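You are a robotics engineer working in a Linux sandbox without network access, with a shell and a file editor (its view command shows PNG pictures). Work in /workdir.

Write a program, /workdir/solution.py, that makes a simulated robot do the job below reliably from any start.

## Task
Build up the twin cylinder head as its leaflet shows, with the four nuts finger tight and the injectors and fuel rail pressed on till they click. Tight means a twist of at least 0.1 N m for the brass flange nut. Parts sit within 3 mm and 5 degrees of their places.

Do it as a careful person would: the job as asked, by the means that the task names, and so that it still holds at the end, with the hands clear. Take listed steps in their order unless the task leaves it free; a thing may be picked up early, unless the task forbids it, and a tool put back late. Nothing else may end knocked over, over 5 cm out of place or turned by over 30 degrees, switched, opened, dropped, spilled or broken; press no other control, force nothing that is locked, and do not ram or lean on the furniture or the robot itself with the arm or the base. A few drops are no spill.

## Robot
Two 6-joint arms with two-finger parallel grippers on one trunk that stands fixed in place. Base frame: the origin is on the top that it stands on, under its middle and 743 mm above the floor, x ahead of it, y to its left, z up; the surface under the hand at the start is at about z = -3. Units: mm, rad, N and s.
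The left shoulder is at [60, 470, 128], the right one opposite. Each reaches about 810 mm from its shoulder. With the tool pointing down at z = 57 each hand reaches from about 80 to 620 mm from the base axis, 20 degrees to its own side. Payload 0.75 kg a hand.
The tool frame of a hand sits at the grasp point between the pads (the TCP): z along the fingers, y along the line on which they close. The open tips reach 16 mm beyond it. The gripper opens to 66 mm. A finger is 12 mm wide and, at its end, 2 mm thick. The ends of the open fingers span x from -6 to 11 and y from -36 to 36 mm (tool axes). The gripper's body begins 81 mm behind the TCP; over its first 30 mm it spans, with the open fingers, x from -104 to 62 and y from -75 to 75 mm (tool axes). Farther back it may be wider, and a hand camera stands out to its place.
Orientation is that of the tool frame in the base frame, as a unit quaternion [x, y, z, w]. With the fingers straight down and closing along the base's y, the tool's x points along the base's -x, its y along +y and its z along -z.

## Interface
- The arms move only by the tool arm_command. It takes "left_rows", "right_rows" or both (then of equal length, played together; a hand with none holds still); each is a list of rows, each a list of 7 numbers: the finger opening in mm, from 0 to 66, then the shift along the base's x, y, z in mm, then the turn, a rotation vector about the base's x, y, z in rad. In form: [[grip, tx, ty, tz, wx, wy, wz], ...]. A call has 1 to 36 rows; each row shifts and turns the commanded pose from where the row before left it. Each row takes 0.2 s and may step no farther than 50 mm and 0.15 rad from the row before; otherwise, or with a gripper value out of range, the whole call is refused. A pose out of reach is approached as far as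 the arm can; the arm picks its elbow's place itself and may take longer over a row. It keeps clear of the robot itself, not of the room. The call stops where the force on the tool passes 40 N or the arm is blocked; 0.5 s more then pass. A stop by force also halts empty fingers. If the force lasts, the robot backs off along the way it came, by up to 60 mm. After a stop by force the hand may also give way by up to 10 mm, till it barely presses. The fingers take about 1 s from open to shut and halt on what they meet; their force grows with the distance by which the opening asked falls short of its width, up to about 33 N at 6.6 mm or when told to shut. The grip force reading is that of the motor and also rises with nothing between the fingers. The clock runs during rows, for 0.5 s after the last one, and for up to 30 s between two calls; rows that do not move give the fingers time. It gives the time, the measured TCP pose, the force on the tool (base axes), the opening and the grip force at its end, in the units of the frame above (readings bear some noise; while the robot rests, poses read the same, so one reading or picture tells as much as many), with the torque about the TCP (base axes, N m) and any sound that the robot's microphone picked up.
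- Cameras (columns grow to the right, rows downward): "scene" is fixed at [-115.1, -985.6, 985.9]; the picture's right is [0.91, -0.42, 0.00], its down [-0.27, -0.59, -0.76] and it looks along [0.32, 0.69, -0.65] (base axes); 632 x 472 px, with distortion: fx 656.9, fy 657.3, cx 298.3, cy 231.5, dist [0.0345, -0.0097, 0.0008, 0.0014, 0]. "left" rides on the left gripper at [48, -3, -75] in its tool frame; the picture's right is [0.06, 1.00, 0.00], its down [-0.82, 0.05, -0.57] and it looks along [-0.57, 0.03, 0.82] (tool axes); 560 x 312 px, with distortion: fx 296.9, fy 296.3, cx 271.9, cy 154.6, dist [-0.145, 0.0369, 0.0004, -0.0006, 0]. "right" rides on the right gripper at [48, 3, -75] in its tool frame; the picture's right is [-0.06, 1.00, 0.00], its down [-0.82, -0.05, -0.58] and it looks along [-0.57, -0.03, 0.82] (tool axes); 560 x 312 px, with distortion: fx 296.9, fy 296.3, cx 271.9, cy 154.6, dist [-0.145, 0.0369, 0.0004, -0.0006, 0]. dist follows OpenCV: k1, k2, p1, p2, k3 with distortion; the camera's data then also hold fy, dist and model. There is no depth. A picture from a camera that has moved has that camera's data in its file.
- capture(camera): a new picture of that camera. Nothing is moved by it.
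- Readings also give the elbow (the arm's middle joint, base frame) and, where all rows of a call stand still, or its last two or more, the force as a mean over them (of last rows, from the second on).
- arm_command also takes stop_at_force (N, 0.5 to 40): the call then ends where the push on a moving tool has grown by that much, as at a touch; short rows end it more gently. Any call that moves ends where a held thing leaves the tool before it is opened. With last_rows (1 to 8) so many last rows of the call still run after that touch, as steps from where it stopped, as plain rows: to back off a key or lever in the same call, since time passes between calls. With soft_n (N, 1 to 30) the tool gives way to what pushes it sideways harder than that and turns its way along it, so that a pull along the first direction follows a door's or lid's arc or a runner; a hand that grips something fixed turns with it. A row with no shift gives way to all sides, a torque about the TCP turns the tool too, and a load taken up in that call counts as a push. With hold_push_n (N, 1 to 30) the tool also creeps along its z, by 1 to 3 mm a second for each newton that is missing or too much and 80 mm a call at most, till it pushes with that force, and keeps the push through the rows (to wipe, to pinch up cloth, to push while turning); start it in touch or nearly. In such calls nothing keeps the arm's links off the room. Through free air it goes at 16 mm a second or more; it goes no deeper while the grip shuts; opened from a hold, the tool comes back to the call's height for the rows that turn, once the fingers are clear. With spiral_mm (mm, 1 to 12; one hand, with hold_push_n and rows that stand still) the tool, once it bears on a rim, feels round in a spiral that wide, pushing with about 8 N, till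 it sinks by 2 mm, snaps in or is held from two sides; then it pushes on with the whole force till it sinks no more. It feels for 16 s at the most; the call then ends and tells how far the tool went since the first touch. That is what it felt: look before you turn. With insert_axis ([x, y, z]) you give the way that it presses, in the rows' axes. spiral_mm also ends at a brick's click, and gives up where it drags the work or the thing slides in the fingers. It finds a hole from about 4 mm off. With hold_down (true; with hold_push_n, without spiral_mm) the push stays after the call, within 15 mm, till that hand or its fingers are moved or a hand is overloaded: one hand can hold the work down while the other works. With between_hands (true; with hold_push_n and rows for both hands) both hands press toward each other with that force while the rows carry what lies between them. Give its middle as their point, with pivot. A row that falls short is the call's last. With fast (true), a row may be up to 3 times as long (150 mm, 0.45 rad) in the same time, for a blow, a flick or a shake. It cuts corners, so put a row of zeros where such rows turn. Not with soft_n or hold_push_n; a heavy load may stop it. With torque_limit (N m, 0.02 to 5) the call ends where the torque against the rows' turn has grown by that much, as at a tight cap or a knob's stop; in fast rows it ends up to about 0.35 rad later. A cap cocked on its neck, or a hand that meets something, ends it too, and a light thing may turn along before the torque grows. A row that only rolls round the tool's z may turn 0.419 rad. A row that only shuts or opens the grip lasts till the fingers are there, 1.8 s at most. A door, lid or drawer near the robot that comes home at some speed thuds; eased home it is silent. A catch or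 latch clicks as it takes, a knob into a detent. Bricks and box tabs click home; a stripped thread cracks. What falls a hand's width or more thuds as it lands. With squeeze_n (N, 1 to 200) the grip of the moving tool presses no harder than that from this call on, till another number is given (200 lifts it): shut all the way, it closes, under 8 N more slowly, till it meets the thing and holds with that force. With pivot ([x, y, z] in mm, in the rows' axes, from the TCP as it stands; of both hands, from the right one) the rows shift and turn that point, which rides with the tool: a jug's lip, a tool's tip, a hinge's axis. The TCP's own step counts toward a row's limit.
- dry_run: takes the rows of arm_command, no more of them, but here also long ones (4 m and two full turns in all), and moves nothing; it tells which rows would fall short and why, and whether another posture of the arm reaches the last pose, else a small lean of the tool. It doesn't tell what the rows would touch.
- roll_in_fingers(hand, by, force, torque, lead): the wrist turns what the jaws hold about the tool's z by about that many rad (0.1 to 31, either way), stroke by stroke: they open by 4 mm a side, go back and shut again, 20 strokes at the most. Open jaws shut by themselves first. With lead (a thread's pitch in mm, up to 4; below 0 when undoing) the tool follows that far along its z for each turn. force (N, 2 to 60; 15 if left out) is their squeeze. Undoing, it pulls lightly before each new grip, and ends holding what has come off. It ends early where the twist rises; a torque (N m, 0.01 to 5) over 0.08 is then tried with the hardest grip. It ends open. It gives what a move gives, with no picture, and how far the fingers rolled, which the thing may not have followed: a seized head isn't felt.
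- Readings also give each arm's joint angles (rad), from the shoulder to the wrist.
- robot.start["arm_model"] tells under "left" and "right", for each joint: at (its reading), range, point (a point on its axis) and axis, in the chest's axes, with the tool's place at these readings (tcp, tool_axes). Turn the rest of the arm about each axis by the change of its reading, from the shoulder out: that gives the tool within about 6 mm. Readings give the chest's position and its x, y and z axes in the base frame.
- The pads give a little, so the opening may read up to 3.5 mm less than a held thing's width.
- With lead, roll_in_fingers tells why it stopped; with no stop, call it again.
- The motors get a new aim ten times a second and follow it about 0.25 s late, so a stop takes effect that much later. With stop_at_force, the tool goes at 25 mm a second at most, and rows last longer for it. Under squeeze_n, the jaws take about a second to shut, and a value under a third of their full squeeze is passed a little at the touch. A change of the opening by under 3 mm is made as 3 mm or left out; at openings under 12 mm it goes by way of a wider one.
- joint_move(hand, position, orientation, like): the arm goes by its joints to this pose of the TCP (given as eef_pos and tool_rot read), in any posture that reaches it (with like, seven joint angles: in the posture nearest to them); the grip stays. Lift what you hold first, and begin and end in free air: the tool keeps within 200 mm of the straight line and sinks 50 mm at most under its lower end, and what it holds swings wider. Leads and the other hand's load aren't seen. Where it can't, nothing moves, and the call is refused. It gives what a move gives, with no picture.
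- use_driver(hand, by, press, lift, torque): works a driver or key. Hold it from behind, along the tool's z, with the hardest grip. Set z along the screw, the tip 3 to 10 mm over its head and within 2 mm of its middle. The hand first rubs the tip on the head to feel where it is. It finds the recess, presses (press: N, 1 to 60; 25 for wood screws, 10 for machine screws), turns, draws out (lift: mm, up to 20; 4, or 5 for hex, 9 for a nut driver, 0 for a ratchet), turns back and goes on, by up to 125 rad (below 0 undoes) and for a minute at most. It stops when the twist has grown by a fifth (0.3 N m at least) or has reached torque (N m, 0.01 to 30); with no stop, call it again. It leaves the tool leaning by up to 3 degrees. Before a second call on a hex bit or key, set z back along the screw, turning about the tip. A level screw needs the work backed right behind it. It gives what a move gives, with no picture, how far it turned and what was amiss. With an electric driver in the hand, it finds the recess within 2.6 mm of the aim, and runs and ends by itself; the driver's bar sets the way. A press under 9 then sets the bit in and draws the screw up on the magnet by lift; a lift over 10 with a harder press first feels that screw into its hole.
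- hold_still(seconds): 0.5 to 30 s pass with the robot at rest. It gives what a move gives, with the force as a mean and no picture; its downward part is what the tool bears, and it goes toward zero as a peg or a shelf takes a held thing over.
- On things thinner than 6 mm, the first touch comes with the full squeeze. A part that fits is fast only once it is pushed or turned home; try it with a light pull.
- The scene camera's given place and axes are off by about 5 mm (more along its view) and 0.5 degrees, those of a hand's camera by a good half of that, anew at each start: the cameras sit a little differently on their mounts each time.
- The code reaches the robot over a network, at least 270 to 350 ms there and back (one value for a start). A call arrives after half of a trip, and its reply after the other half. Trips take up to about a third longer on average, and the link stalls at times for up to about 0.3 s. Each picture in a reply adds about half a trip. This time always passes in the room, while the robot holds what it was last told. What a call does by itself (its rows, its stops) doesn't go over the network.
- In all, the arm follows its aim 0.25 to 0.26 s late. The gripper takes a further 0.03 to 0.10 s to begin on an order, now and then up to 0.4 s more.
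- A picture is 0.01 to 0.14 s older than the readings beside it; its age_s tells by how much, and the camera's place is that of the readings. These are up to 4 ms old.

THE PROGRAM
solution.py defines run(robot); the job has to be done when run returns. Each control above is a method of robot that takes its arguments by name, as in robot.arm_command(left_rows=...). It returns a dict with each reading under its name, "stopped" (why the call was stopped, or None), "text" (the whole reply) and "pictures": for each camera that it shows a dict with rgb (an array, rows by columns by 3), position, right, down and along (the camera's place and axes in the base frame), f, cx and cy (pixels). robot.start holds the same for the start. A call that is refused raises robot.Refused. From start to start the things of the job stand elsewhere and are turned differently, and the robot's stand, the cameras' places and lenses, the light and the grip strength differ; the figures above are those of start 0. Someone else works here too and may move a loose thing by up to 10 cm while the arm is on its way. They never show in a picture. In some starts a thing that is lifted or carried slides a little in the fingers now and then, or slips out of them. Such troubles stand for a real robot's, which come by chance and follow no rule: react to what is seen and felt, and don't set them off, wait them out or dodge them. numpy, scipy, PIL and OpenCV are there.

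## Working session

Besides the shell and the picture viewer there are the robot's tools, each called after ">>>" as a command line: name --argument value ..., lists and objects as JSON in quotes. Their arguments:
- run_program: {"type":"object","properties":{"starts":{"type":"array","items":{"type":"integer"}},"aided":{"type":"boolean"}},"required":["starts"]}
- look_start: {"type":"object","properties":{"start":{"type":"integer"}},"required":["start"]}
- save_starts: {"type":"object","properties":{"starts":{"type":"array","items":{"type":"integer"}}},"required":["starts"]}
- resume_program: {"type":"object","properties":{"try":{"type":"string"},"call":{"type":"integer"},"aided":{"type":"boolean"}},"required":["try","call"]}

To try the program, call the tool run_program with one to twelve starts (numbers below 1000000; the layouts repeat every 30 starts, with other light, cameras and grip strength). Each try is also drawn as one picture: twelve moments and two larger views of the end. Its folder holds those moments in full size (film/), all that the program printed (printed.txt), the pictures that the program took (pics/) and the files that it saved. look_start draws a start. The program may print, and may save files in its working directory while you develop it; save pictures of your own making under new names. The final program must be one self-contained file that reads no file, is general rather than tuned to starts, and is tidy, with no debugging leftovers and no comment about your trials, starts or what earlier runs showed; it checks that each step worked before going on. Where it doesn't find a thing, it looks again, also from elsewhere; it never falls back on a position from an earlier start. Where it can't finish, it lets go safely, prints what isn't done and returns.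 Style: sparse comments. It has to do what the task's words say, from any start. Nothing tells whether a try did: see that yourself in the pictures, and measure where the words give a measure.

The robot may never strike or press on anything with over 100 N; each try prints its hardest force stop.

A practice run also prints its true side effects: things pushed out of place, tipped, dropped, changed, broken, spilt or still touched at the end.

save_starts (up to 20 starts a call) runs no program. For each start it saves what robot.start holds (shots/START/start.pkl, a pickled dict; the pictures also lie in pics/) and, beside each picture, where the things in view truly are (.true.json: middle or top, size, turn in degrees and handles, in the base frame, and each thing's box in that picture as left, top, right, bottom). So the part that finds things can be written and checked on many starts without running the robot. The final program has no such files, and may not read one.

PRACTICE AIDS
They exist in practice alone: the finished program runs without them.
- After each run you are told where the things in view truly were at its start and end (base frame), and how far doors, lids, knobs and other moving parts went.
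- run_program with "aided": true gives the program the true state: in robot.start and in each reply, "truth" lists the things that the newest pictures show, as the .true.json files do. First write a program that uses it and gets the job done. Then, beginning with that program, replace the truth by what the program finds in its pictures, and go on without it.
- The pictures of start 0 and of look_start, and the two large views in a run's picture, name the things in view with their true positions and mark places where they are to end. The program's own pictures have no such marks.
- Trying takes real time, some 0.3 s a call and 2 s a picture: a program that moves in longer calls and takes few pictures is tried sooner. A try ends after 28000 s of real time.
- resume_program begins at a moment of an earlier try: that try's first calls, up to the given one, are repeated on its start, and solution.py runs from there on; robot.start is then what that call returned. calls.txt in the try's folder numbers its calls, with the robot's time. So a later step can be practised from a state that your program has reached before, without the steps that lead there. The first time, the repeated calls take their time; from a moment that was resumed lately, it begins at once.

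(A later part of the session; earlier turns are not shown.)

```bash
cd /workdir && cat src/a_geom.py src/b_pic.py src/c_arm.py
```

```text
"""Builds up the twin cylinder head: tappets, camshaft, caps, nuts, injectors and fuel rail."""
import collections
import contextlib
import functools
import itertools

import cv2
import numpy as np
from scipy.spatial import ConvexHull
from scipy.spatial.transform import Rotation

# ---------------------------------------------------------------- geometry

EX, EY, EZ = np.eye(3)


def turn(axis, angle):
    """Pose turned about coordinate axis 0, 1 or 2."""
    T = np.eye(4)
    i, j = (axis + 1) % 3, (axis + 2) % 3
    T[i, i] = T[j, j] = np.cos(angle)
    T[j, i] = np.sin(angle)
    T[i, j] = -T[j, i]
    return T


def shift(x=0.0, y=0.0, z=0.0):
    T = np.eye(4)
    T[:3, 3] = x, y, z
    return T


def spin(rotvec):
    T = np.eye(4)
    T[:3, :3] = cv2.Rodrigues(np.asarray(rotvec, float))[0]
    return T


def inv(T):
    out = np.eye(4)
    out[:3, :3] = T[:3, :3].T
    out[:3, 3] = -T[:3, 3] @ T[:3, :3]
    return out


def apply(T, points):
    return np.asarray(points, float) @ T[:3, :3].T + T[:3, 3]


def norm(v):
    return np.linalg.norm(v, axis=-1)


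def unit(v):
    return v / (np.linalg.norm(v, axis=-1, keepdims=True) + 1e-12)


def between(A, B):
    """Shift and rotation vector, in base axes, that lead from pose A to pose B."""
    return np.r_[B[:3, 3] - A[:3, 3], Rotation.from_matrix(B[:3, :3] @ A[:3, :3].T).as_rotvec()]


def moved(T, step):
    out = spin(step[3:]) @ T
    out[:3, 3] = T[:3, 3] + step[:3]
    return out


def ring(radius, count, z=0.0):
    a = np.arange(count) * 2 * np.pi / count
    return np.c_[radius * np.cos(a), radius * np.sin(a), np.full(count, z)]


def grid(*axes):
    return np.stack(np.meshgrid(*axes, indexing="ij"), -1).reshape(-1, len(axes)).astype(float)


DOWN = turn(1, np.pi)

# ---------------------------------------------------------------- kinematics

SIDE = {"left": -1.0, "right": 1.0}
UPPER_ARM, ELBOW_OFFSET, FOREARM, HAND = 300.0, 59.55, 300.0, 199.8
JOINT_LOW = np.array([-2.0, -1.3, 0.45, -2.9, 0.25, -3.0])
JOINT_HIGH = np.array([2.0, 1.19, 2.75, 2.9, 2.16, 3.0])
JOINT_MID = np.array([0.8, 0.4, 1.1, 0.0, 1.6, 0.0])
TIP_X, TIP_Z, OPEN = 3.0, 16.0, 66.0


class Kinematics:
    """One arm: the model that its readings follow, and the true one as far as it is calibrated."""

    def __init__(self, hand, chest, mount):
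        self.side = SIDE[hand]
        self.shoulder = np.array([60.0, -470.0 * self.side, chest[2]])
        self.mount = mount
        self.mat = np.float32([95, 105, 90])  # the mat's colour to this arm's camera
        x, y, z = self.shoulder
        # kind (shift, turn, joint), axis, nominal value or joint number, spread of its error
        self.chain = [
            ("s", 0, x, 1.0), ("s", 1, y, 1.0), ("s", 2, z, 1.0), ("t", 0, 0, .004), ("t", 1, 0, .004),
            ("j", 2, 0, .04), ("t", 0, 0, .004),
            ("j", 1, 1, .015), ("s", 0, ELBOW_OFFSET, 0.5), ("s", 1, 0, 0.5), ("s", 2, UPPER_ARM, 0.7),
            ("t", 0, 0, .003), ("t", 2, 0, .003),
            ("j", 1, 2, .015), ("t", 0, 0, .003), ("s", 2, FOREARM, 0.7),
            ("j", 2, 3, .04), ("t", 0, 0, .004),
            ("j", 1, 4, .04), ("t", 0, 0, .005), ("s", 0, 0, 0.3), ("s", 1, 0, 0.3), ("s", 2, HAND, 1.0),
            ("j", 2, 5, .04)]
        self.tool_at = len(self.chain)
        self.chain += [("s", a, 0, 2.0) for a in range(3)] + [("t", a, 0, .004) for a in range(3)]
        # After the chain's errors come each joint's gain error and its sag under gravity.
        self.spread = np.r_[[c[3] for c in self.chain], [.004] * 6, [1e-5, .006, .005, .001, .0015, 1e-5]]
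        self.error = np.zeros(len(self.spread))
        self.joint_rows = [i for i, c in enumerate(self.chain) if c[0] == "j"]

    def frames(self, q):
        """Elbow, wrist and tool as the readings have them."""
        s = self.side
        elbow = shift(*self.shoulder) @ turn(2, s * q[0]) @ turn(1, q[1]) @ shift(ELBOW_OFFSET, 0, UPPER_ARM)
        wrist = elbow @ turn(1, q[2]) @ shift(z=FOREARM)
        return elbow, wrist, wrist @ turn(2, s * q[3]) @ turn(1, q[4]) @ turn(2, s * q[5]) @ shift(z=HAND)

    def read_pose(self, q):
        return self.frames(q)[2]

    def read_joints(self, T):
        """Joint readings for one pose as read, or for many."""
        x, y, z = np.moveaxis(T[..., :3, 3] - HAND * T[..., :3, 2] - self.shoulder, -1, 0)
        upper, crank = np.hypot(ELBOW_OFFSET, UPPER_ARM), np.arctan2(ELBOW_OFFSET, UPPER_ARM)
        c = np.clip((x * x + y * y + z * z - upper ** 2 - FOREARM ** 2) / (2 * upper * FOREARM), -0.84, 0.97)
        bend, heading = np.arccos(c), np.arctan2(y, x)
        lift = np.arctan2(np.hypot(x, y), z) - np.arctan2(FOREARM * np.sin(bend), upper + FOREARM * c)
        M = Rotation.from_euler("zy", -np.stack([heading, lift + bend], -1)).as_matrix() @ T[..., :3, :3]
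        s = self.side
        return np.stack([s * heading, lift - crank, bend + crank, s * np.arctan2(M[..., 1, 2], M[..., 0, 2]),
                         np.arccos(np.clip(M[..., 2, 2], -1, 1)), s * np.arctan2(M[..., 2, 1], -M[..., 2, 0])], -1)

    def strain(self, T):
        """How awkward each of these true poses is; infinite where it is out of reach."""
        q = self.read_joints(T) - self.error[self.joint_rows]
        room = (np.minimum(q - JOINT_LOW, JOINT_HIGH - q) / [0.3, 0.1, 0.3, 1.2, 0.3, 0.3]).min(-1)
        stretch = np.maximum(0.9 - q[..., 2], 0)  # a nearly straight arm holds its height badly
        return np.where(room > 0.1, 3 * np.maximum(1 - room, 0) ** 2 + 30 * stretch ** 2, np.inf)

    def loads(self, q):
        """Each joint's load under gravity, near 1 with the arm stretched out."""
        elbow, wrist, tool = self.frames(np.r_[0, q[1:]])
        e, w = elbow[0, 3] - self.shoulder[0], wrist[0, 3] - self.shoulder[0]
        g = w + 100 * tool[0, 2]
        pull = np.array([-tool[1, 2], tool[0, 2], 0])
        return np.array([0, (g + .6 * w + .9 * e) / 900, (g + .6 * w - 1.6 * e) / 480, self.side * wrist[:3, 2] @ pull,
                         (wrist @ turn(2, self.side * q[3]))[:3, 1] @ pull, 0])

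    def true_poses(self, q, twists=False):
        """True tool and camera; on request also how the camera moves with each error."""
        n, load = len(self.chain), self.loads(q)
        true_q = q + self.error[n:n + 6] * (q - JOINT_MID) + self.error[n + 6:] * load
        T, ways, origins = np.eye(4), np.zeros((n, 3)), np.zeros((n, 3))
        for i, (kind, axis, value, _) in enumerate(self.chain):
            if i == self.tool_at:
                tool, T = T, T @ shift(*self.mount[:3, 3])
            sign = self.side if kind == "j" and axis == 2 else 1.0
            amount = sign * ((true_q[value] if kind == "j" else value) + self.error[i])
            ways[i], origins[i] = sign * T[:3, axis], T[:3, 3]
            T = shift(*(amount * ways[i])) @ T if kind == "s" else T @ turn(axis, amount)
        camera = T @ shift(*-self.mount[:3, 3]) @ self.mount
        if not twists:
            return tool, camera
        slides = np.array([[c[0] == "s"] for c in self.chain])
        tw = np.where(slides, np.c_[ways, 0 * ways], np.c_[np.cross(origins, ways), ways])
        joints = tw[self.joint_rows]
        return tool, camera, np.vstack([tw, joints * (q - JOINT_MID)[:, None], joints * load[:, None]])

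    def true_pose(self, q):
        return self.true_poses(q)[0]

    def solve(self, T, rounds=4):
        """Joint readings at which the tool truly has pose T, or comes near it."""
        aim = T
        for _ in range(rounds):
            q = self.read_joints(aim)
            aim = T @ inv(self.true_pose(q)) @ self.read_pose(q)
        return np.clip(self.read_joints(aim), JOINT_LOW, JOINT_HIGH)

    def raised(self, q, height, reach):
        """The same posture with the tool at least so high and the wrist no farther out than reach."""
        _, wrist, tool = self.frames(q)
        rise = max(height - tool[2, 3], 0)
        x, y, z = wrist[:3, 3] - self.shoulder
        inward = max(1 - min(reach, np.sqrt(max(594 ** 2 - (z + rise) ** 2, 0))) / np.hypot(x, y), 0)
        change = self.read_joints(shift(-inward * x, -inward * y, rise) @ tool) - q
        return np.clip(q + (change + np.pi) % (2 * np.pi) - np.pi, JOINT_LOW, JOINT_HIGH)

    def jacobian(self, q):
        here = self.read_pose(q)
        return np.array([between(here, self.read_pose(q + 1e-5 * e)) for e in np.eye(6)]).T / 1e-5


# ---------------------------------------------------------------- pictures

STEEL, DARK, BRASS, GREEN, RED, MAT = range(6)
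WAYS = 8


def camera_pose(data):
    T = shift(*data["position"])
    T[:3, :3] = Rotation.from_matrix(np.array([data["right"], data["down"], data["along"]]).T).as_matrix()
    return T


def finger_sections(gap):
    """Corners of one finger (on the +y side) in sections from its tip to its root."""
    sections = [(TIP_Z, -2.5, 8.5, 0.0, 1.0), (-20, -13, 19, 1.5, 13), (-48, -23, 27, 3, 22),
                (-58, -26, 33, 4, 25), (-68, -28, 35, 5, 25), (-80, -25, 25, 5, 25)]
    return np.array([grid([x0, x1], [gap / 2 + y0, gap / 2 + y1], [z]) for z, x0, x1, y0, y1 in sections])


def sample(image, uv):
    flat = np.asarray(uv, np.float32).reshape(-1, 1, 2)
    parts = [cv2.remap(image, flat[i:i + 30000], None, cv2.INTER_LINEAR) for i in range(0, len(flat), 30000)]
    return np.concatenate(parts).reshape(np.shape(uv)[:-1] + image.shape[2:])


def ramp(values, start, end):
    return np.clip((values - start) / (end - start), 0, 1)


class Picture:
    def __init__(self, data, kin=None, gap=OPEN):
        self.rgb = np.asarray(data["rgb"], np.uint8)
        self.focal = np.array([data["f"], data.get("fy", data["f"])])
        self.centre = np.array([data["cx"], data["cy"]])
        self.dist = np.array(data.get("dist", np.zeros(5)), float)
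        self.kin, self.gap = kin, gap
        self.camera, self.tool = camera_pose(data), None
        self.marks = []
        self.clear = np.ones(self.rgb.shape[:2], np.uint8)
        if kin:
            self.q = kin.read_joints(self.camera @ inv(kin.mount))
            self.slack = np.zeros(6)
            self.update()
            self.mask_fingers()

    def update(self):
        self.tool, self.camera = self.kin.true_poses(self.q + self.slack)

    def mask_fingers(self):
        self.clear[:] = 0
        self.clear[1:-1, 1:-1] = 1
        corners = finger_sections(self.gap)[:5]
        fine = np.concatenate([np.linspace(a, b, 4) for a, b in zip(corners, corners[1:])])
        for side in (1, -1):
            uv = self.project(apply(self.tool, fine * [1, side, 1]))
            for a, b in zip(uv, uv[1:]):
                cv2.fillConvexPoly(self.clear, cv2.convexHull(np.vstack([a, b]).round().astype(np.int32)), 0)
        self.clear = cv2.erode(self.clear, np.ones((3, 3)))

    @property
    @functools.lru_cache(4)
    def smooth(self):
        return cv2.GaussianBlur(self.rgb.astype(np.float32), (0, 0), 0.7)

    @property
    @functools.lru_cache(2)
    def grey(self):
        return self.smooth.mean(2)

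    @property
    @functools.lru_cache(64)
    def tones(self):
        """Maps (0 to 255) of each tone, judged by how the colour differs from the mat's."""
        r, g, b = np.log((self.smooth + 10) / (self.kin.mat + 10)).transpose(2, 0, 1)
        warm, cold = cv2.blur(r - g, (3, 3)), cv2.blur(b - g, (3, 3))
        even = cv2.morphologyEx(cv2.blur(g, (2, 2)), cv2.MORPH_GRADIENT, np.ones((3, 3))) < 0.2
        mat = even & (abs(warm + 0.05) < 0.17) & (abs(cold) < 0.1) & (warm + cold < 0.17) & (abs(g + 0.25) < 0.65)
        maps = [ramp(r, 0.15, 0.45) * ramp(b - g, -0.15, 0) * ramp(r - g, 0.6, 0.45) * ramp(r - g, -0.15, -0.05),
                ramp(g, 0, -0.4) * ramp(r - g, 0.6, 0.45),
                ramp(r - b, 0.15, 0.35) * ramp(b - g, -0.02, -0.12) * ramp(r - g, 0.75, 0.6) * ramp(r - g, -0.05, 0.05),
                ramp(g - np.maximum(r, b), 0.05, 0.2) * ramp(g, -0.5, -0.2),
                ramp(r - g, 0.35, 0.6),
                cv2.morphologyEx(mat * self.clear, cv2.MORPH_OPEN, np.ones((7, 7)))]
        return (255 * np.array(maps)).astype(np.uint8) * self.clear

    @property
    def eye(self):
        return self.camera[:3, 3]

    def pixels(self, local):
        x = local[..., :2] / np.maximum(local[..., 2:], 1e-3)
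        r2 = np.minimum((x * x).sum(-1, keepdims=True), 2.5)
        k1, k2, p1, p2, k3 = self.dist
        skew = np.array([p2, p1])
        x = np.clip(x, -9, 9)
        x = x * (1 + r2 * (k1 + r2 * (k2 + r2 * k3)) + 2 * (x @ skew)[..., None]) + r2 * skew
        return x * self.focal + self.centre

    def project(self, points):
        return self.pixels((points - self.eye) @ self.camera[:3, :3])

    def rays(self, uv):
        x = ((np.asarray(uv, float) - self.centre) / self.focal).reshape(-1, 1, 2)
        x = cv2.undistortPointsIter(x, np.eye(3), self.dist, None, None, (cv2.TERM_CRITERIA_COUNT, 12, 0))[:, 0]
        return (np.c_[x, np.ones(len(x))] @ self.camera[:3, :3].T).reshape(np.shape(uv)[:-1] + (3,))

    def hit(self, uv, z):
        """Where the rays through these pixels meet the level z."""
        rays = self.rays(uv)
        return self.eye + rays * (z - self.eye[2]) / np.minimum(rays[..., 2:], -1e-3)

    def sees(self, points):
        return sample(self.clear, self.project(points)) > 0.99

    def dark_spots(self):
        """Pixel outlines of the round dark spots on light ground."""
        ground = cv2.morphologyEx(self.grey, cv2.MORPH_CLOSE, cv2.getStructuringElement(cv2.MORPH_ELLIPSE, (31, 31)))
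        dark = ((self.grey < 0.62 * ground) & (ground > 50)).astype(np.uint8)
        spots = []
        for outline in cv2.findContours(dark, cv2.RETR_LIST, cv2.CHAIN_APPROX_NONE)[0]:
            area = cv2.contourArea(outline)
            if len(outline) >= 8 and 6 < area < 900:
                _, (a, b), _ = cv2.fitEllipse(outline)
                if area > 0.85 * np.pi * a * b / 4 and b < 3 * a:
                    spots.append(outline[:, 0].astype(float))
        return spots

    def hole_centre(self, T, radius, start=None):
        """Exact pixel of a dark disc's middle that should lie at pose T, or None if it isn't wholly seen."""
        middle = self.project(T[:3, 3])
        circle = ring(1, 24)
        spokes = self.project(apply(T, circle * radius)) - middle
        if norm(spokes).min() < 1.8:
            return None
        uv = middle if start is None else start
        reach = np.linspace(0.45, 1.55, 34)
        basis = circle + EZ
        for _ in range(4):
            at = uv + spokes[:, None] * reach[:, None]
            values = sample(self.grey, at)
            rise = np.maximum(np.gradient(values, axis=1), 0) ** 3 + 1e-9
            edge = rise @ reach / rise.sum(1)
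            fit = np.linalg.lstsq(basis, edge, rcond=None)[0]
            uv = uv + fit[0] * (spokes[0] - spokes[12]) / 2 + fit[1] * (spokes[6] - spokes[18]) / 2
        whole = sample(self.clear, at).min() > 0.99 and np.all(values[:, 0] < 0.8 * values[:, -1])
        return uv if whole and np.std(edge - basis @ fit) < 0.05 and abs(fit[2] - 1) < 0.17 else None
< truncated lines 345-380 >
...ep)] * 2)
            at = points + tries[:, None]
            image = light if step == 1.0 else np.exp(light)
            contrast = sample(image, at + depth * normals) - sample(image, at - depth * normals)
            offset = tries[np.sqrt(np.maximum(contrast, 0)).sum(1).argmax()]
        tips.append((tip, first.project(apply(first.tool, tip)) + offset))
    return tips


# ---------------------------------------------------------------- the head, and calibration on it
# Lengths of the head and its parts are for size 1 and are multiplied by the size seen.
# Head frame: origin in the middle of the deck, x away from the manifold, y toward the gear.

MARKS = np.vstack([grid([-37, 37], [-68, 0, 68], [0]), grid([-75], [-40, 40], [-35.7])])
MARK_RADII = np.array([4.55] * 6 + [7.3] * 2)
DECK_HEIGHT = 80.5


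class Head:
    """The head's pose and size, found together with the errors of both arms."""

    def __init__(self):
        self.state = None  # x, y, z, yaw, size
        self.pictures = []
        self.tips = {}

    @property
    def size(self):
        return self.state[4]

    @property
    def pose(self):
        return shift(*self.state[:3]) @ turn(2, self.state[3])

    @property
    def bench(self):
        return self.state[2] - DECK_HEIGHT * self.size

    def at(self, x=0.0, y=0.0, z=0.0):
        return self.pose @ shift(*(self.size * np.array([x, y, z])))

    def match(self, picture):
        """Look for the pattern of the deck's holes anywhere in a picture: (rough state, mark pixels)."""
        found = []
        for outline in picture.dark_spots():
            flat = picture.hit(outline, DECK_HEIGHT - 5)
            width = np.sqrt(cv2.contourArea(flat[:, :2].astype(np.float32)) / np.pi)
            if 2.3 < width < 8 and norm(flat[0] - picture.eye) < 600:
                found.append(outline.mean(0))
        if len(found) < 5:
            return None
        found = np.array(found)
        seen = np.array([picture.hit(found, DECK_HEIGHT - 5 + z)[:, :2] @ [1, 1j] for z in MARKS[:, 2]])
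        model = MARKS[:, :2] @ [1, 1j]
        best = (0, None, None, None)
        for i, k in itertools.combinations(range(6), 2):
            factor = (seen[0][:, None] - seen[0]) / (model[i] - model[k])
            for a, b in np.argwhere((np.abs(np.abs(factor) - 1) < 0.2) & (np.abs(np.angle(factor)) < 0.7)):
                origin = seen[0, a] - factor[a, b] * model[i]
                if self.state is not None and abs(origin - self.state[:2] @ [1, 1j]) > 34:
                    continue
                miss = np.abs((origin + factor[a, b] * model)[:, None] - seen)
                score = np.maximum(0, 1 - (miss.min(1) / 6) ** 2).sum()
                if score > best[0]:
                    best = (score, origin, factor[a, b], miss)
        score, origin, factor, miss = best
        if score < (5.2 if self.state is None else 4.2):
            return None
        state = np.array([origin.real, origin.imag, DECK_HEIGHT - 5, np.angle(factor), abs(factor)])
        return state, {m: found[miss[m].argmin()] for m in range(len(MARKS)) if miss[m].min() < 6}

    def observe(self, picture, search=False):
        """Measure the marks in a picture; without search only where they are expected."""
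        state, starts = self.state, dict.fromkeys(range(len(MARKS)))
        if search:
            state, starts = self.match(picture) or (state, {})
        marks = []
        for m, start in starts.items():
            T = shift(*state[:3]) @ turn(2, state[3]) @ shift(*(MARKS[m] * state[4]))
            uv = picture.hole_centre(T, MARK_RADII[m] * state[4], start)
            if uv is not None:
                marks.append((m, uv))
        if len(marks) < (4 if search else 1):
            return False
        picture.marks = marks
        if self.state is None:
            self.state = state
        if picture not in self.pictures:
            self.pictures.append(picture)
        return True

    def linearise(self, picture):
        """Pixel misses of a picture's marks, and how they change with the head's state and the arm's errors."""
        _, camera, twists = picture.kin.true_poses(picture.q, True)
        points = apply(self.pose, MARKS[[m for m, _ in picture.marks]] * self.size)
        local = apply(inv(camera), points)
        uv = picture.pixels(local)
        slope = np.stack([picture.pixels(local + 1e-3 * row) - uv for row in camera[:3, :3]], -1) / 1e-3
        offsets = points - self.state[:3]
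        by_head = np.stack(np.broadcast_arrays(EX, EY, EZ, np.cross(EZ, offsets), offsets / self.size), -1)
        by_arm = -(twists[:, :3] + np.cross(twists[:, 3:], points[:, None])).transpose(0, 2, 1)
        miss = np.array([seen for _, seen in picture.marks]) - uv
        return miss.ravel(), (slope @ by_head).reshape(-1, 5), (slope @ by_arm).reshape(-1, len(twists))

    def recheck(self, pictures):
        """Measure all marks where they are now expected, and forget pictures that don't agree with the rest."""
        for limit in 6, 3, 2:
            self.pictures = [p for p in self.pictures if np.median(np.abs(self.linearise(p)[0])) < limit]
            self.adjust(3)
            if limit == 3:
                for picture in pictures:
                    picture.update()
                    self.observe(picture)
        for picture in pictures:
            picture.update()
            picture.mask_fingers()

    def adjust(self, rounds=2):
        """Bundle adjustment over all pictures of the head."""
        kins = list(self.tips)
        n = len(kins[0].spread)
        spread = np.concatenate([[200, 200, 10, 1, 0.1]] + [k.spread for k in kins])
        for left in range(rounds - 1, -1, -1):
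            value = np.concatenate([[0, 0, self.bench + 5, 0, self.size - 1]] + [k.error for k in kins])
            normal, pull = np.diag(spread ** -2.0), -value / spread ** 2
            for picture in self.pictures:
                miss, by_head, by_arm = self.linearise(picture)
                cols = np.r_[0:5, 5 + n * kins.index(picture.kin) + np.arange(n)]
                joints = by_arm[:, picture.kin.joint_rows] * 6e-4  # the encoders' steps
                rest = miss
                for _ in range(2):
                    noise = 0.04 + np.repeat(norm(rest.reshape(-1, 2)) ** 2, 2) * 0.2 / 9 ** left
                    weight = np.linalg.inv(np.diag(noise) + joints @ joints.T)
                    rest = noise * (weight @ miss)
                picture.slack = np.clip(6e-4 * joints.T @ weight @ miss, -.002, .002)
                J = np.c_[by_head, by_arm]
                normal[np.ix_(cols, cols)] += J.T @ weight @ J
                pull[cols] += J.T @ weight @ miss
            for number, kin in enumerate(kins):
                picture, tips = self.tips[kin]
                tool, camera, twists = kin.true_poses(picture.q, True)
                cols = kin.tool_at + np.arange(6)
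                for tip, seen in tips:
                    point = apply(tool, tip)
                    uv = picture.pixels(apply(inv(camera), point))
                    drift = twists[cols, :3] + np.cross(twists[cols, 3:], point)
                    J = (picture.pixels(apply(inv(camera), point - 1e-5 * drift)) - uv).T / 1e-5
                    at = 5 + n * number + cols
                    normal[np.ix_(at, at)] += J.T @ J / 0.3 ** 2
                    pull[at] += J.T @ (seen - uv) / 0.3 ** 2
            step = spread * np.linalg.solve(normal * np.outer(spread, spread), pull * spread)
            self.state = self.state + step[:5]
            for number, kin in enumerate(kins):
                kin.error = kin.error + step[5 + n * number:][:n]
        for picture in self.pictures:
            picture.update()


# ---------------------------------------------------------------- moving an arm

JOINT_STIFFNESS = np.array([43, 265, 227, 10, 37, 10]) * 1e3  # N mm per rad
JOINT_SAG = np.array([0, 25, 4, 10, 4, 0]) * 1e-3
ENCODER_STEP = 1.53e-3


class Setback(Exception):
    """A step didn't work."""


class Arm:
    def __init__(self, robot, hand):
        self.robot, self.hand = robot, hand
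        start = robot.start
        tool = shift(*start[hand + "_eef_pos"])
        tool[:3, :3] = Rotation.from_quat(start[hand + "_tool_rot"]).as_matrix()
        self.kin = Kinematics(hand, start["chest position"], inv(tool) @ camera_pose(start["pictures"][hand]))
        self.clicks = 0
        self.note(start)
        self.aim = self.q.copy()  # where the joints would rest without friction
        self.grip = OPEN

    def note(self, reply):
        self.q = np.delete(reply[self.hand + "_joint angles"], 2)
        self.gap = reply[self.hand + "_finger_gap"]
        self.clicks += str(reply.get("heard")).count("snap")
        return reply

    @property
    def pose(self):
        return self.kin.true_pose(self.q)

    def friction(self, q):
        """How far each joint trails its aim."""
        return np.array([1.4, 7.5 + 10.5 * self.kin.loads(q)[1], 7, 1.3, 3, 1.3]) * 1e-3

    def command(self, aim):
        return self.kin.read_pose(aim - JOINT_SAG * self.kin.loads(aim))

    def send(self, aims, grip=None, **options):
        """Play these aims of the motors, one a row."""
        self.grip = self.grip if grip is None else float(np.clip(grip, 0, OPEN))
        rows, last = [], self.command(self.aim)
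        for aim in aims:
            pose = self.command(aim)
            step = between(last, pose)
            pieces = int(max(norm(step[:3]) / 49, norm(step[3:]) / 0.148)) + 1
            rows += [[self.grip, *(step / pieces).tolist()]] * pieces
            last = pose
        return self.play(rows, aims[-1], **options)

    def play(self, rows, aim, **options):
        """Run rows that end at this aim; tells why they were stopped, if so."""
        for i in range(0, len(rows), 36):
            stopped = self.note(self.robot.arm_command(**{self.hand + "_rows": rows[i:i + 36]}, **options))["stopped"]
            if stopped:
                self.aim = self.q + 0.35 * JOINT_SAG * self.kin.loads(self.q)
                if "left the tool" in stopped:
                    raise Setback("it slipped out of the fingers")
                return stopped
        self.aim = aim.copy()

    def follow(self, path, grip=None, free=True, **options):
        """Go through these joint readings, leading each joint by its friction."""
        aims, at, way = [], self.q.copy(), np.zeros(6)
        turned = self.q.copy()
        for q in path:
            moves = np.abs(q - at) > 0.6 * ENCODER_STEP
            turned = np.where(moves & (np.sign(q - at) != way), at, turned)
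            way = np.where(moves, np.sign(q - at), way)
            if not aims and len(path) > 1:
                aims.append(np.where(way, at + way * self.friction(at), self.aim))
            at = np.where(moves | (np.sign(q - at) == way), q, at)
            aims.append(np.where(way, at + way * self.friction(q), self.aim))
        stopped = self.send(aims, grip, **options)
        if free and stopped:
            raise Setback("the arm was blocked")
        if free:
            slid = way * (self.q - turned) > 1.5 * ENCODER_STEP
            slid |= way * (self.aim - self.q) > self.friction(self.q)
            surprise = slid * (self.q + way * self.friction(self.q) - self.aim)
            self.aim += surprise * (0.55 if norm(self.kin.jacobian(self.q)[:3] @ surprise) < 2.5 else 0.9)

    def glide(self, goal, stride=15.0, grip=None, free=True):
        """Go to a true pose along a straight line."""
        start = self.pose
        step = between(start, goal)
        count = int(max(norm(step[:3]), 200 * norm(step[3:])) / stride) + 1
        path = [self.kin.solve(moved(start, step * (i + 1) / count)) for i in range(count)]
        if np.abs(np.diff([self.q] + path, axis=0)).max() > 1:
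            raise Setback("the wrist is at its limit")
        self.follow(path + path[-1:], grip, free)

    def swing(self, stops, pace=1.0):
        """Joint readings along even turns of all joints from stop to stop."""
        path = []
        for start, goal in zip([self.q] + stops, stops):
            poses = [self.kin.read_pose(q) for q in np.linspace(start, goal, 5)]
            steps = np.array([between(a, b) for a, b in zip(poses, poses[1:])])
            rows = 4 * max(norm(steps[:, :3]).max() / 44, norm(steps[:, 3:]).max() / 0.14) / pace
            if rows > 0.05:
                count = int(rows) + 1
                path += [start + share / count * (goal - start) for share in np.r_[np.arange(count) + 0.5, count]]
        return path + stops[-1:]

    def settle(self, goal, within=0.6, level=1.0):
        """Creep up to a true pose in free air."""
        q = self.kin.solve(goal)
        for attempt in range(5):
            miss = between(self.pose, goal) / (1 + 0.12 * attempt)
            if norm(miss[:2]) < within and abs(miss[2]) < level and norm(miss[3:]) < 0.015:
                break
            self.follow([q])

    def press(self, force):
        """Bear on what the tool touches with this force."""
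        strain = self.kin.jacobian(self.q)[:3].T @ force / JOINT_STIFFNESS
        goal = self.q + strain + np.clip(strain / 0.002, -1, 1) * self.friction(self.q)
        self.send(list(np.linspace(self.aim, goal, 4)[1:]) + [goal] * 2)

    def relax(self):
        self.send([self.q])

    def twist(self, angle, feed=0.0, stride=0.41, **options):
        """Roll about the tool's axis while sinking by feed; tells why it was stopped, if so."""
        count = int(abs(angle) / stride) + 1
        sink = np.linalg.solve(self.kin.jacobian(self.q), [0, 0, -feed, 0, 0, 0])
        row = [self.grip, 0.0, 0.0, -feed / count, *(self.command(self.aim)[:3, 2] * angle / count).tolist()]
        return self.play([row] * count, self.aim + sink + np.eye(6)[5] * self.kin.side * angle, **options)

    def set_grip(self, grip):
        self.send([self.aim], grip)

    def look(self):
        return Picture(self.robot.capture(camera=self.hand)["pictures"][self.hand], self.kin, self.gap)

    def posture(self, point, roll=0.0, lean=0.0, sway=0.0):
        """Tool pointing down at a point, leaned away from the shoulder and sideways, and rolled."""
        way = point[:2] - self.kin.shoulder[:2]
        return (shift(*point) @ turn(2, np.arctan2(way[1], way[0])) @ turn(1, -lean) @ turn(0, sway) @ DOWN
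                @ turn(2, self.kin.side * roll))

    def around(self, heading, reach, z):
        """A point by its place round the shoulder; headings count toward the other arm."""
        return np.r_[self.kin.shoulder[:2] + reach * np.array([np.cos(heading), self.kin.side * np.sin(heading)]), z]

    def view(self, posture, distance, slant=0.36):
        """Draw a posture back till its point lies in the clear part of the hand's picture."""
        return posture @ shift(*-(self.kin.mount[:3, 3] + distance * np.array([-np.sin(slant), 0, np.cos(slant)])))
```

```bash
cd /workdir && cat src/d_shape.py src/e_parts.py
```

```text
# ---------------------------------------------------------------- shapes, and fitting them to pictures

def lathe(*profile, sides=24):
    """Corners of a body of revolution about z, from (radius, height) pairs."""
    return np.vstack([ring(radius, sides, z) for radius, z in profile])


class Shape:
    """Convex solids and rims of holes, sampled along their edges and over their faces."""

    def __init__(self, size, solids, rims=(), spacing=2.0):
        hulls = [ConvexHull(points * size) for points, _ in solids]
        self.planes = [np.unique(h.equations.round(4), axis=0) for h in hulls]
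        self.solids = [h.points[h.vertices] for h in hulls]
        self.corners = np.vstack(self.solids)
        self.middle = (self.corners.min(0) + self.corners.max(0)) / 2
        self.radius = norm(self.corners - self.middle).max()
        edges, tones, faces, random = [], [], [], np.random.default_rng(0)
        for number, (hull, (_, tone)) in enumerate(zip(hulls, solids)):
            normals, own = hull.equations[:, :3], []
            for i, k in itertools.product(range(len(normals)), range(3)):
                other = hull.neighbors[i, k]
                if i < other and normals[i] @ normals[other] < 0.9999:
                    a, b = hull.points[np.delete(hull.simplices[i], k)]
                    count = int(norm(b - a) / spacing) + 1
                    own += [(a + (b - a) * (n + .5) / count, (b - a) / count, normals[i], normals[other])
                            for n in range(count)]
            own = np.array(own)
            edges.append(own[self.outside(own[:, 0], number)])
            tones += [tone] * len(edges[-1])
            a, b, c = hull.points[hull.simplices].transpose(1, 0, 2)
            area = np.cumsum(norm(np.cross(b - a, c - a)) / 2)
            which = np.searchsorted(area, np.arange(0, area[-1], 2 * spacing ** 2))
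            points = np.einsum("nk,knd->nd", random.dirichlet([1, 1, 1], len(which)), np.array([a, b, c])[:, which])
            faces.append(np.c_[points, normals[which], np.full(len(which), tone)][self.outside(points, number)])
        faces = np.vstack(faces)
        for T, radius in rims:
            points = apply(T, ring(radius, 20)) * size
            normal = np.tile(T[:3, 2], (20, 1))
            edges.append(np.stack([points, (np.roll(points, -1, 0) - np.roll(points, 1, 0)) / 2, normal, normal], 1))
            tones += [DARK] * 20
            if radius < 10:
                faces = faces[norm(faces[:, :3] - T[:3, 3] * size) > radius * size]
        self.edges, self.tones, self.faces = np.vstack(edges), np.array(tones), faces
        bend = (self.edges[:, 2] * self.edges[:, 3]).sum(1)
        self.sharp = (bend < 0.6) | (bend > 0.9999)

    def outside(self, points, number):
        return np.all([(points @ p[:, :3].T + p[:, 3]).max(1) > (0.02 if n != number else -1)
                       for n, p in enumerate(self.planes)], axis=0)

    def heights(self, pose, xy):
        """Height of the shape's top over each spot."""
        top = np.full(len(xy), -np.inf)
        for planes in self.planes:
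            planes = planes @ inv(pose)
            z, upper = -(xy @ planes[:, :2].T + planes[:, 3]) / (planes[:, 2] + 1e-9), planes[:, 2] > -1e-9
            high = z[:, upper].min(1)
            top = np.where(high > z[:, ~upper].max(1), np.maximum(top, high), top)
        return top

    def unhidden(self, points, eye):
        free = np.ones(len(points), bool)
        for planes in self.planes:
            near = points @ planes[:, :3].T + planes[:, 3] + 0.1
            rate = (eye - points) @ planes[:, :3].T
            crossing = -near / (rate + 1e-9)
            free &= np.where(rate < 0, crossing, 0).max(1) > np.where(rate < 0, 1, crossing).min(1)
        return free

    def seen_edges(self, picture, pose):
        """Points, steps and weights of the edge pieces that a picture would show."""
        eye = apply(inv(pose), picture.eye)
        views = unit(eye - self.edges[:, :1])
        facing = (self.edges[:, 2:] * views).sum(2)
        front = facing > 0
        lit = (front & ((2 * facing[..., None] * self.edges[:, 2:] - views) @ pose[2, :3] > 0.2)).any(1)
        shown = np.flatnonzero((front[:, 0] != front[:, 1]) | (front[:, 0] & self.sharp))
        shown = shown[self.unhidden(self.edges[shown, 0], eye)]
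        return self.edges[shown, 0], self.edges[shown, 1], np.where(lit | (self.tones != STEEL), 1, 0.3)[shown]

    def seen_faces(self, picture, pose):
        """Points, tones and weights of the surface; metal shows its tone only where it mirrors the lights."""
        eye = apply(inv(pose), picture.eye)
        points, normals, tones = self.faces[:, :3], self.faces[:, 3:6], self.faces[:, 6].astype(int)
        views = unit(eye - points)
        facing = (views * normals).sum(1)
        lit = (2 * facing[:, None] * normals - views) @ pose[2, :3] > 0.3
        weights = facing * np.where(lit, 1, np.array([0.02, 0.3, 0.3, 1, 1])[tones]) * np.where(tones == DARK, 0.4, 1)
        shown = np.flatnonzero(facing > 0.3)
        shown = shown[self.unhidden(points[shown], eye)]
        return points[shown], tones[shown], weights[shown]


def trace(picture, pose, points, steps):
    """Pixels, normals and lengths of edge pieces."""
    uv = picture.project(apply(pose, points))
    along = picture.project(apply(pose, points + 0.1 * steps)) - uv
    return uv, unit(along)[:, ::-1] * [1, -1], 10 * norm(along)


def agreement(shape, picture, pose, shifts=np.zeros((1, 3)), slack=1, most=400):
    """How well a picture shows the shape at each shifted pose (0 to 1), and what share of it is in view."""
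    points, steps, worth = shape.seen_edges(picture, pose)
    _, normals, lengths = trace(picture, pose, points, steps)
    ways = np.round(np.arctan2(normals[:, 1], normals[:, 0]) * WAYS / np.pi).astype(int) % WAYS
    faces, tones, weights = shape.seen_faces(picture, pose)
    maps, shares = evidence(picture, slack), []
    height, width = picture.clear.shape
    for spots, layers, weight in (faces, WAYS + tones, weights), (points, ways, worth * lengths):
        some = np.searchsorted(np.cumsum(weight), (np.arange(most) + 0.5) * weight.sum() / most)
        some, weight = np.unique(some[some < len(spots)], return_counts=True)
        spots = apply(pose, spots[some])
        uv = picture.project(spots)
        slope = np.stack([picture.project(spots + e) - uv for e in np.eye(3)], -1).astype(np.float32)
        u, v = ((uv[:, i, None] + 0.5 + slope[:, i] @ shifts.T).astype(np.int32) for i in (0, 1))
        cells = np.clip(v, 0, height - 1) * width + np.clip(u, 0, width - 1)
        in_view = weight @ picture.clear.ravel()[cells] / most
        shares.append(weight @ maps.ravel()[cells + layers[some, None] * height * width] / 255 / most
                      / np.maximum(in_view, 0.3))
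    return shares[1] * (0.25 + 0.75 * shares[0]), in_view


def edge_offsets(picture, uv, normals, reach):
    """Distance and contrast of the likeliest edge along each normal."""
    offsets = np.arange(-reach - 1, reach + 1.01, 0.5)
    at = uv[:, None] + normals[:, None] * offsets[:, None]
    side = (normals[:, ::-1] * [1, -1])[:, None]
    values = sum(sample(picture.smooth, at + s * side) for s in (-1, 0, 1)) / 3
    slope = norm(values[:, 2:] - values[:, :-2]) / (values.mean((1, 2))[:, None] + 40)
    offsets = offsets[1:-1]
    peak = np.pad((slope[:, 1:-1] >= slope[:, :-2]) & (slope[:, 1:-1] > slope[:, 2:]), ((0, 0), (1, 1)))
    peak &= sample(picture.clear, at[:, 1:-1]) > 0.99
    merit = peak * slope / (slope + 0.15) * np.exp(-(offsets / reach) ** 2)
    rows, best = np.arange(len(uv)), np.clip(merit.argmax(1), 1, len(offsets) - 2)
    a, b, c = (slope[rows, best + i] for i in (-1, 0, 1))
    return offsets[best] + 0.25 * np.clip((c - a) / (2 * b - a - c + 1e-9), -1, 1), b * peak[rows, best]


def refine(shape, pictures, pose, spread, axes=np.eye(3), reaches=(5, 4, 3, 2, 2)):
    """Move a pose till the shape's edges lie on the pictures'; spread is what may be off, in the given axes."""
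    freedom = np.kron(np.eye(2), axes) * spread
    total = np.zeros(6)
    for reach in reaches:
        middle = apply(pose, shape.middle)
        rows, misses, weights = [], [], []
        for picture in pictures:
            points, steps, worth = shape.seen_edges(picture, pose)
            uv, normals, lengths = trace(picture, pose, points, steps)
            miss, contrast = edge_offsets(picture, uv, normals, reach)
            points = apply(pose, points)
            slope = np.stack([((picture.project(points + 0.01 * e) - uv) * normals).sum(1) for e in np.eye(3)], 1) * 100
            rows.append(np.c_[slope, np.cross(points - middle, slope)] @ freedom)
            misses.append(miss)
            weight = worth * lengths * np.minimum(contrast / 0.15, 1) ** 2
            weights.append(weight / (10 + weight.sum() / 20))
        rows, misses, weights = np.vstack(rows), np.concatenate(misses), np.concatenate(weights)
        step = np.zeros(6)
        for width in (0.8 * reach, 0.5 * reach, 0.35 * reach):
            weighted = rows.T * weights / (1 + ((misses - rows @ step) / width) ** 2) ** 2
            step = np.linalg.solve(weighted @ rows + np.eye(6), weighted @ misses - total)
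        total += step
        step = freedom @ step
        pose = shift(*(middle + step[:3])) @ spin(step[3:]) @ shift(*-middle) @ pose
    return pose


def search(shape, picture, poses, reach, axes=np.eye(3)[:2], keep=1):
    """The likeliest of these poses, each shifted along two axes by up to reach."""
    scale = picture.focal[0] / norm(apply(poses[0], shape.middle) - picture.eye)
    slack = int(np.clip(max(shape.radius / 25, reach / 12) * scale + 0.5, 1, 3))
    pace = 1.2 * slack / scale
    shifts = grid(*[pace * np.arange(-int(reach / pace), int(reach / pace) + 1)] * 2) @ axes
    shifts = shifts[norm(shifts) <= reach]
    found = []
    for pose in poses:
        scores = agreement(shape, picture, pose, shifts, slack, 120)[0] * (1 - 0.05 * (norm(shifts) / reach) ** 2)
        found.append((scores.max(), shift(*shifts[scores.argmax()]) @ pose))
    return [pose for _, pose in sorted(found, key=lambda f: -f[0])[:keep]]


# ---------------------------------------------------------------- the parts

Grip = collections.namedtuple("Grip", "pose width cost seats")
QUARTER = np.pi / 2
CAM_HEIGHT, STUD_TOP, STUD_X, PEDESTAL_Y = 28.7, 55.0, 23.1, 94.0
PORT_X, PORT_Y, PORT_Z = MARKS[-1]
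BORES = (-58.9, -21.0, 21.0, 58.9)


def rod(radius, start, end, sides=24):
    return apply(turn(1, QUARTER), lathe((radius, start), (radius, end), sides=sides))


def both(*values):
    return sorted({sign * value for value in values for sign in (1, -1)})


def head_shape(size):
    solids = [grid(both(49.4), both(111), [-67, 0]), grid([-95.4, -49], both(69), [-67, PORT_Z]),
              grid([-103, 69], both(133), [-DECK_HEIGHT, -67])]
    for y in both(PEDESTAL_Y):
        solids.append(grid(both(31), [y - 8.3, y + 8.3], [0, CAM_HEIGHT]))
        solids += [lathe((4, CAM_HEIGHT), (4, STUD_TOP), sides=8) + [x, y, 0] for x in both(STUD_X)]
    return Shape(size, [(solid, STEEL) for solid in solids], spacing=8)


class Kind:
    """What a sort of part looks like, how it may lie, how it is held and where it goes."""
    name, tone, symmetry, long_axis = "", STEEL, 1, 0
    enough = 0.3  # likeness from which a fit is believed
    surround = 8.0  # width of the band round it that lacks its tone
    usual_rests, plain_rests, bench_rests = 1, 3, 3  # how many of its rests are common, told apart from afar, and used
    lying = (4, 4, 1, 0.007, 0.007, 0.1)  # how far a guess of its pose may be off: along, across, up, and about these
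    entry = release = 0.0  # heights over its seat at which it meets the head, and is let go

    def __init__(self, size):
        self.size = size
        self.entry, self.release = size * self.entry, size * self.release
        self.twins = np.array([turn(2, 2 * np.pi * i / self.symmetry) for i in range(self.symmetry)])
        self.shape, self.seats, self.rests, self.grips = None, [], [], []

    def level_axes(self, pose):
        """Axes along the part, across it and up."""
        way = pose[:3, self.long_axis]
        return turn(2, np.arctan2(way[1], way[0]))[:3, :3]

    def add_rest(self, turned, gap=0.0):
        middle, low = apply(turned, self.shape.middle), apply(turned, self.shape.corners)[:, 2].min()
        self.rests.append(shift(-middle[0], -middle[1], gap * self.size - low) @ turned)

    def add_seat(self, x, y, z, yaw=0.0):
        self.seats.append(shift(*(self.size * np.array([x, y, z]))) @ turn(2, yaw))

    def add_grips(self, point, width, depth, leans, yaw=0.0, sway=0.0, cost=0.0, seats=False, offset=TIP_X):
        """Grips with the fingertips reaching depth beyond a point, leaned about the line on which they close."""
        base = shift(*(self.size * np.array(point))) @ turn(2, yaw) @ turn(0, sway)
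        for lean, flip in itertools.product(leans, (0, np.pi)):
            pose = base @ turn(1, lean) @ DOWN @ turn(2, flip) @ shift(-offset, 0, depth - TIP_Z)
            self.grips.append(Grip(pose, width * self.size, cost, seats))


class Tappet(Kind):
    name, symmetry, enough, entry, release = "tappet", 24, 0.4, 16.0, 7.0
    plain_rests, lying = 2, (4, 4, 1, 0.007, 0.007, 0.02)

    def __init__(self, size):
        super().__init__(size)
        self.shape = Shape(size, [(lathe((15.85, 0), (15.85, 25.5)), STEEL)], [(shift(z=26), 12.7)], 2.5)
        for tilt in 0, QUARTER, np.pi:
            self.add_rest(turn(1, tilt))
        for y in BORES:
            self.add_seat(0, y, -16)
        self.add_grips((0, 0, 18), 31.7, 5, (0, 0.2, 0.4, 0.6), seats=True)
        self.add_grips((0, 0, 14), 31.7, 5, QUARTER * np.array([0.5, 1, 1.5, 2]))


class Camshaft(Kind):
    name, surround, entry, release = "camshaft", 0.0, 16.0, -1.0
    usual_rests, bench_rests = 2, 1
    lying = (4, 4, 3, 0.2, 0.03, 0.05)

    def __init__(self, size):
        super().__init__(size)
        solids = [(rod(10.45, -125, 115.5), DARK), (rod(31.1, -140.5, -125), DARK),
                  (rod(15.8, -108.7, -104.4), STEEL), (rod(12.5, -104.4, -84.2), STEEL),
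                  (rod(15.8, -84.2, -80.2), STEEL), (rod(12.5, 85, 108.1), STEEL)]
        for x, nose in zip(BORES, (-0.89, 0.89, -1.51, 1.51)):
            lobe = np.vstack([rod(15.6, x - 6.85, x + 6.85), rod(6.45, x - 6.85, x + 6.85) + 17 * EZ])
            solids.append((apply(turn(0, nose), lobe), STEEL))
        self.shape = Shape(size, solids, spacing=4)
        self.add_rest(turn(1, 0.078))
        self.add_rest(np.eye(4), 8)
        self.add_seat(0, 0, CAM_HEIGHT, -QUARTER)
        for x, sway in (BORES[0], -0.38), (BORES[1], 0.38):
            self.add_grips((x, 0, 0), 31.2, 8, both(0, 0.25), sway=sway, seats=True)
        for sway in both(0, 0.3):
            self.add_grips((0, 0, 0), 20.9, 7, [0], sway=sway, cost=6, seats=True)


class Cap(Kind):
    name, symmetry, enough, entry, release = "cap", 2, 0.45, STUD_TOP - CAM_HEIGHT, 10.0

    def __init__(self, size):
        super().__init__(size)
        end = lathe((8.95, 0), (8.95, 18.7))
        self.shape = Shape(size, [(np.vstack([end + 23 * EX, end - 23 * EX]), STEEL)],
                           [(shift(x, 0, 18.7), 4.55) for x in both(STUD_X)], 2.5)
        for tilt in 0, QUARTER, np.pi:
            self.add_rest(turn(0, tilt))
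        for y in both(PEDESTAL_Y):
            self.add_seat(0, y, CAM_HEIGHT)
        for sway in both(0, 0.15, 0.3):
            self.add_grips((0, 0, 14), 17.9, 6, (0, 0.2, 0.4), sway=sway, cost=12 * abs(sway), seats=abs(sway) < 0.2)
            self.add_grips((0, 0, 14), 17.9, 6, (0.6, 0.8), sway=sway, cost=4 * abs(sway))


class Nut(Kind):
    name, tone, symmetry, enough, entry, release = "nut", BRASS, 6, 0.24, 7.6, 7.6

    def __init__(self, size):
        super().__init__(size)
        solids = [(lathe((8.5, 0), (8.5, 1.8)), BRASS), (lathe((7.3, 1.8), (7.3, 12.7), sides=6), BRASS)]
        self.shape = Shape(size, solids, [(shift(z=12.7), 4.45), (DOWN, 4.45)], 1.2)
        for tilt in 0, 1.77, np.pi:
            self.add_rest(turn(0, tilt))
        for y, x in itertools.product(both(PEDESTAL_Y), both(STUD_X)):
            self.add_seat(x, y, CAM_HEIGHT + 18.7)
        self.add_grips((0, 0, 9), 12.7, 4.5, [0], seats=True, offset=0)
        self.add_grips((0, 0, 9), 12.7, 3, (0.3, 0.55, 0.785))


class Injector(Kind):
    name, tone, long_axis, entry, release = "injector", GREEN, 2, 16.0, 2.0
    usual_rests, lying = 2, (4, 4, 1.5, 0.015, 0.015, 0.1)

    def __init__(self, size):
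        super().__init__(size)
        self.shape = Shape(size, [(lathe((9.6, 14.5), (10.6, 16.5), (10.6, 42.4), (7.9, 50.75)), GREEN),
                                  (lathe((5.4, 0), (6.6, 2), (6.6, 64.2), (5.4, 66.2)), STEEL),
                                  (grid([5, 19], both(5.35), [36.7, 47]), DARK)], spacing=2.5)
        for roll in both(QUARTER):
            self.add_rest(turn(1, QUARTER) @ turn(2, roll))
        for y in both(PORT_Y):
            self.add_seat(PORT_X, y, PORT_Z - 16, np.pi)
        self.add_grips((4.2, 0, 41.5), 29.6, 6, both(0, 0.25), QUARTER, seats=True)
        for skew in both(0, 0.15, 0.3):
            self.add_grips((4.2, 0, 41.5), 29.6, 6, both(0.8, 0.95, 1.15, 1.35, QUARTER, 1.9, 2.2), QUARTER + skew,
                           cost=3 * abs(skew))
            self.add_grips((0, 0, 23), 21.2, 5.5, both(1.35, QUARTER, 1.9, 2.2), QUARTER + skew, cost=1)
            self.add_grips((0, 0, 58), 13.2, 5, both(0.95, 1.25, QUARTER), QUARTER + skew, cost=5)


class Rail(Kind):
    name, tone, symmetry, entry, release = "fuel rail", RED, 2, 12.0, 2.0

    def __init__(self, size):
        super().__init__(size)
        bar = np.vstack([grid(both(63.45), both(8), both(5.2)), grid(both(63.45), both(5.2), both(8))])
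        cups = [(lathe((10.8, -20), (10.8, -4)) + x * EX, RED) for x in both(PORT_Y)]
        self.shape = Shape(size, [(bar, RED), (rod(6.95, -70, 70, 6), BRASS)] + cups,
                           [(shift(x, 0, -20) @ DOWN, 7.3) for x in both(PORT_Y)], 3.5)
        for tilt in 1.69, 0, np.pi:
            self.add_rest(turn(0, tilt))
        self.add_seat(PORT_X, 0, 22.5, QUARTER)
        for sway in both(0, 0.12, 0.24, 0.36):
            cost = 8 * abs(sway)
            self.add_grips((0, 0, 0), 16, 4.5, both(0, 0.25, 0.5, 0.7), sway=sway - QUARTER, cost=cost, seats=True)
            self.add_grips((0, 0, 0), 16, 5, (0, 0.3, 0.6), sway=sway, cost=cost, seats=True)
```

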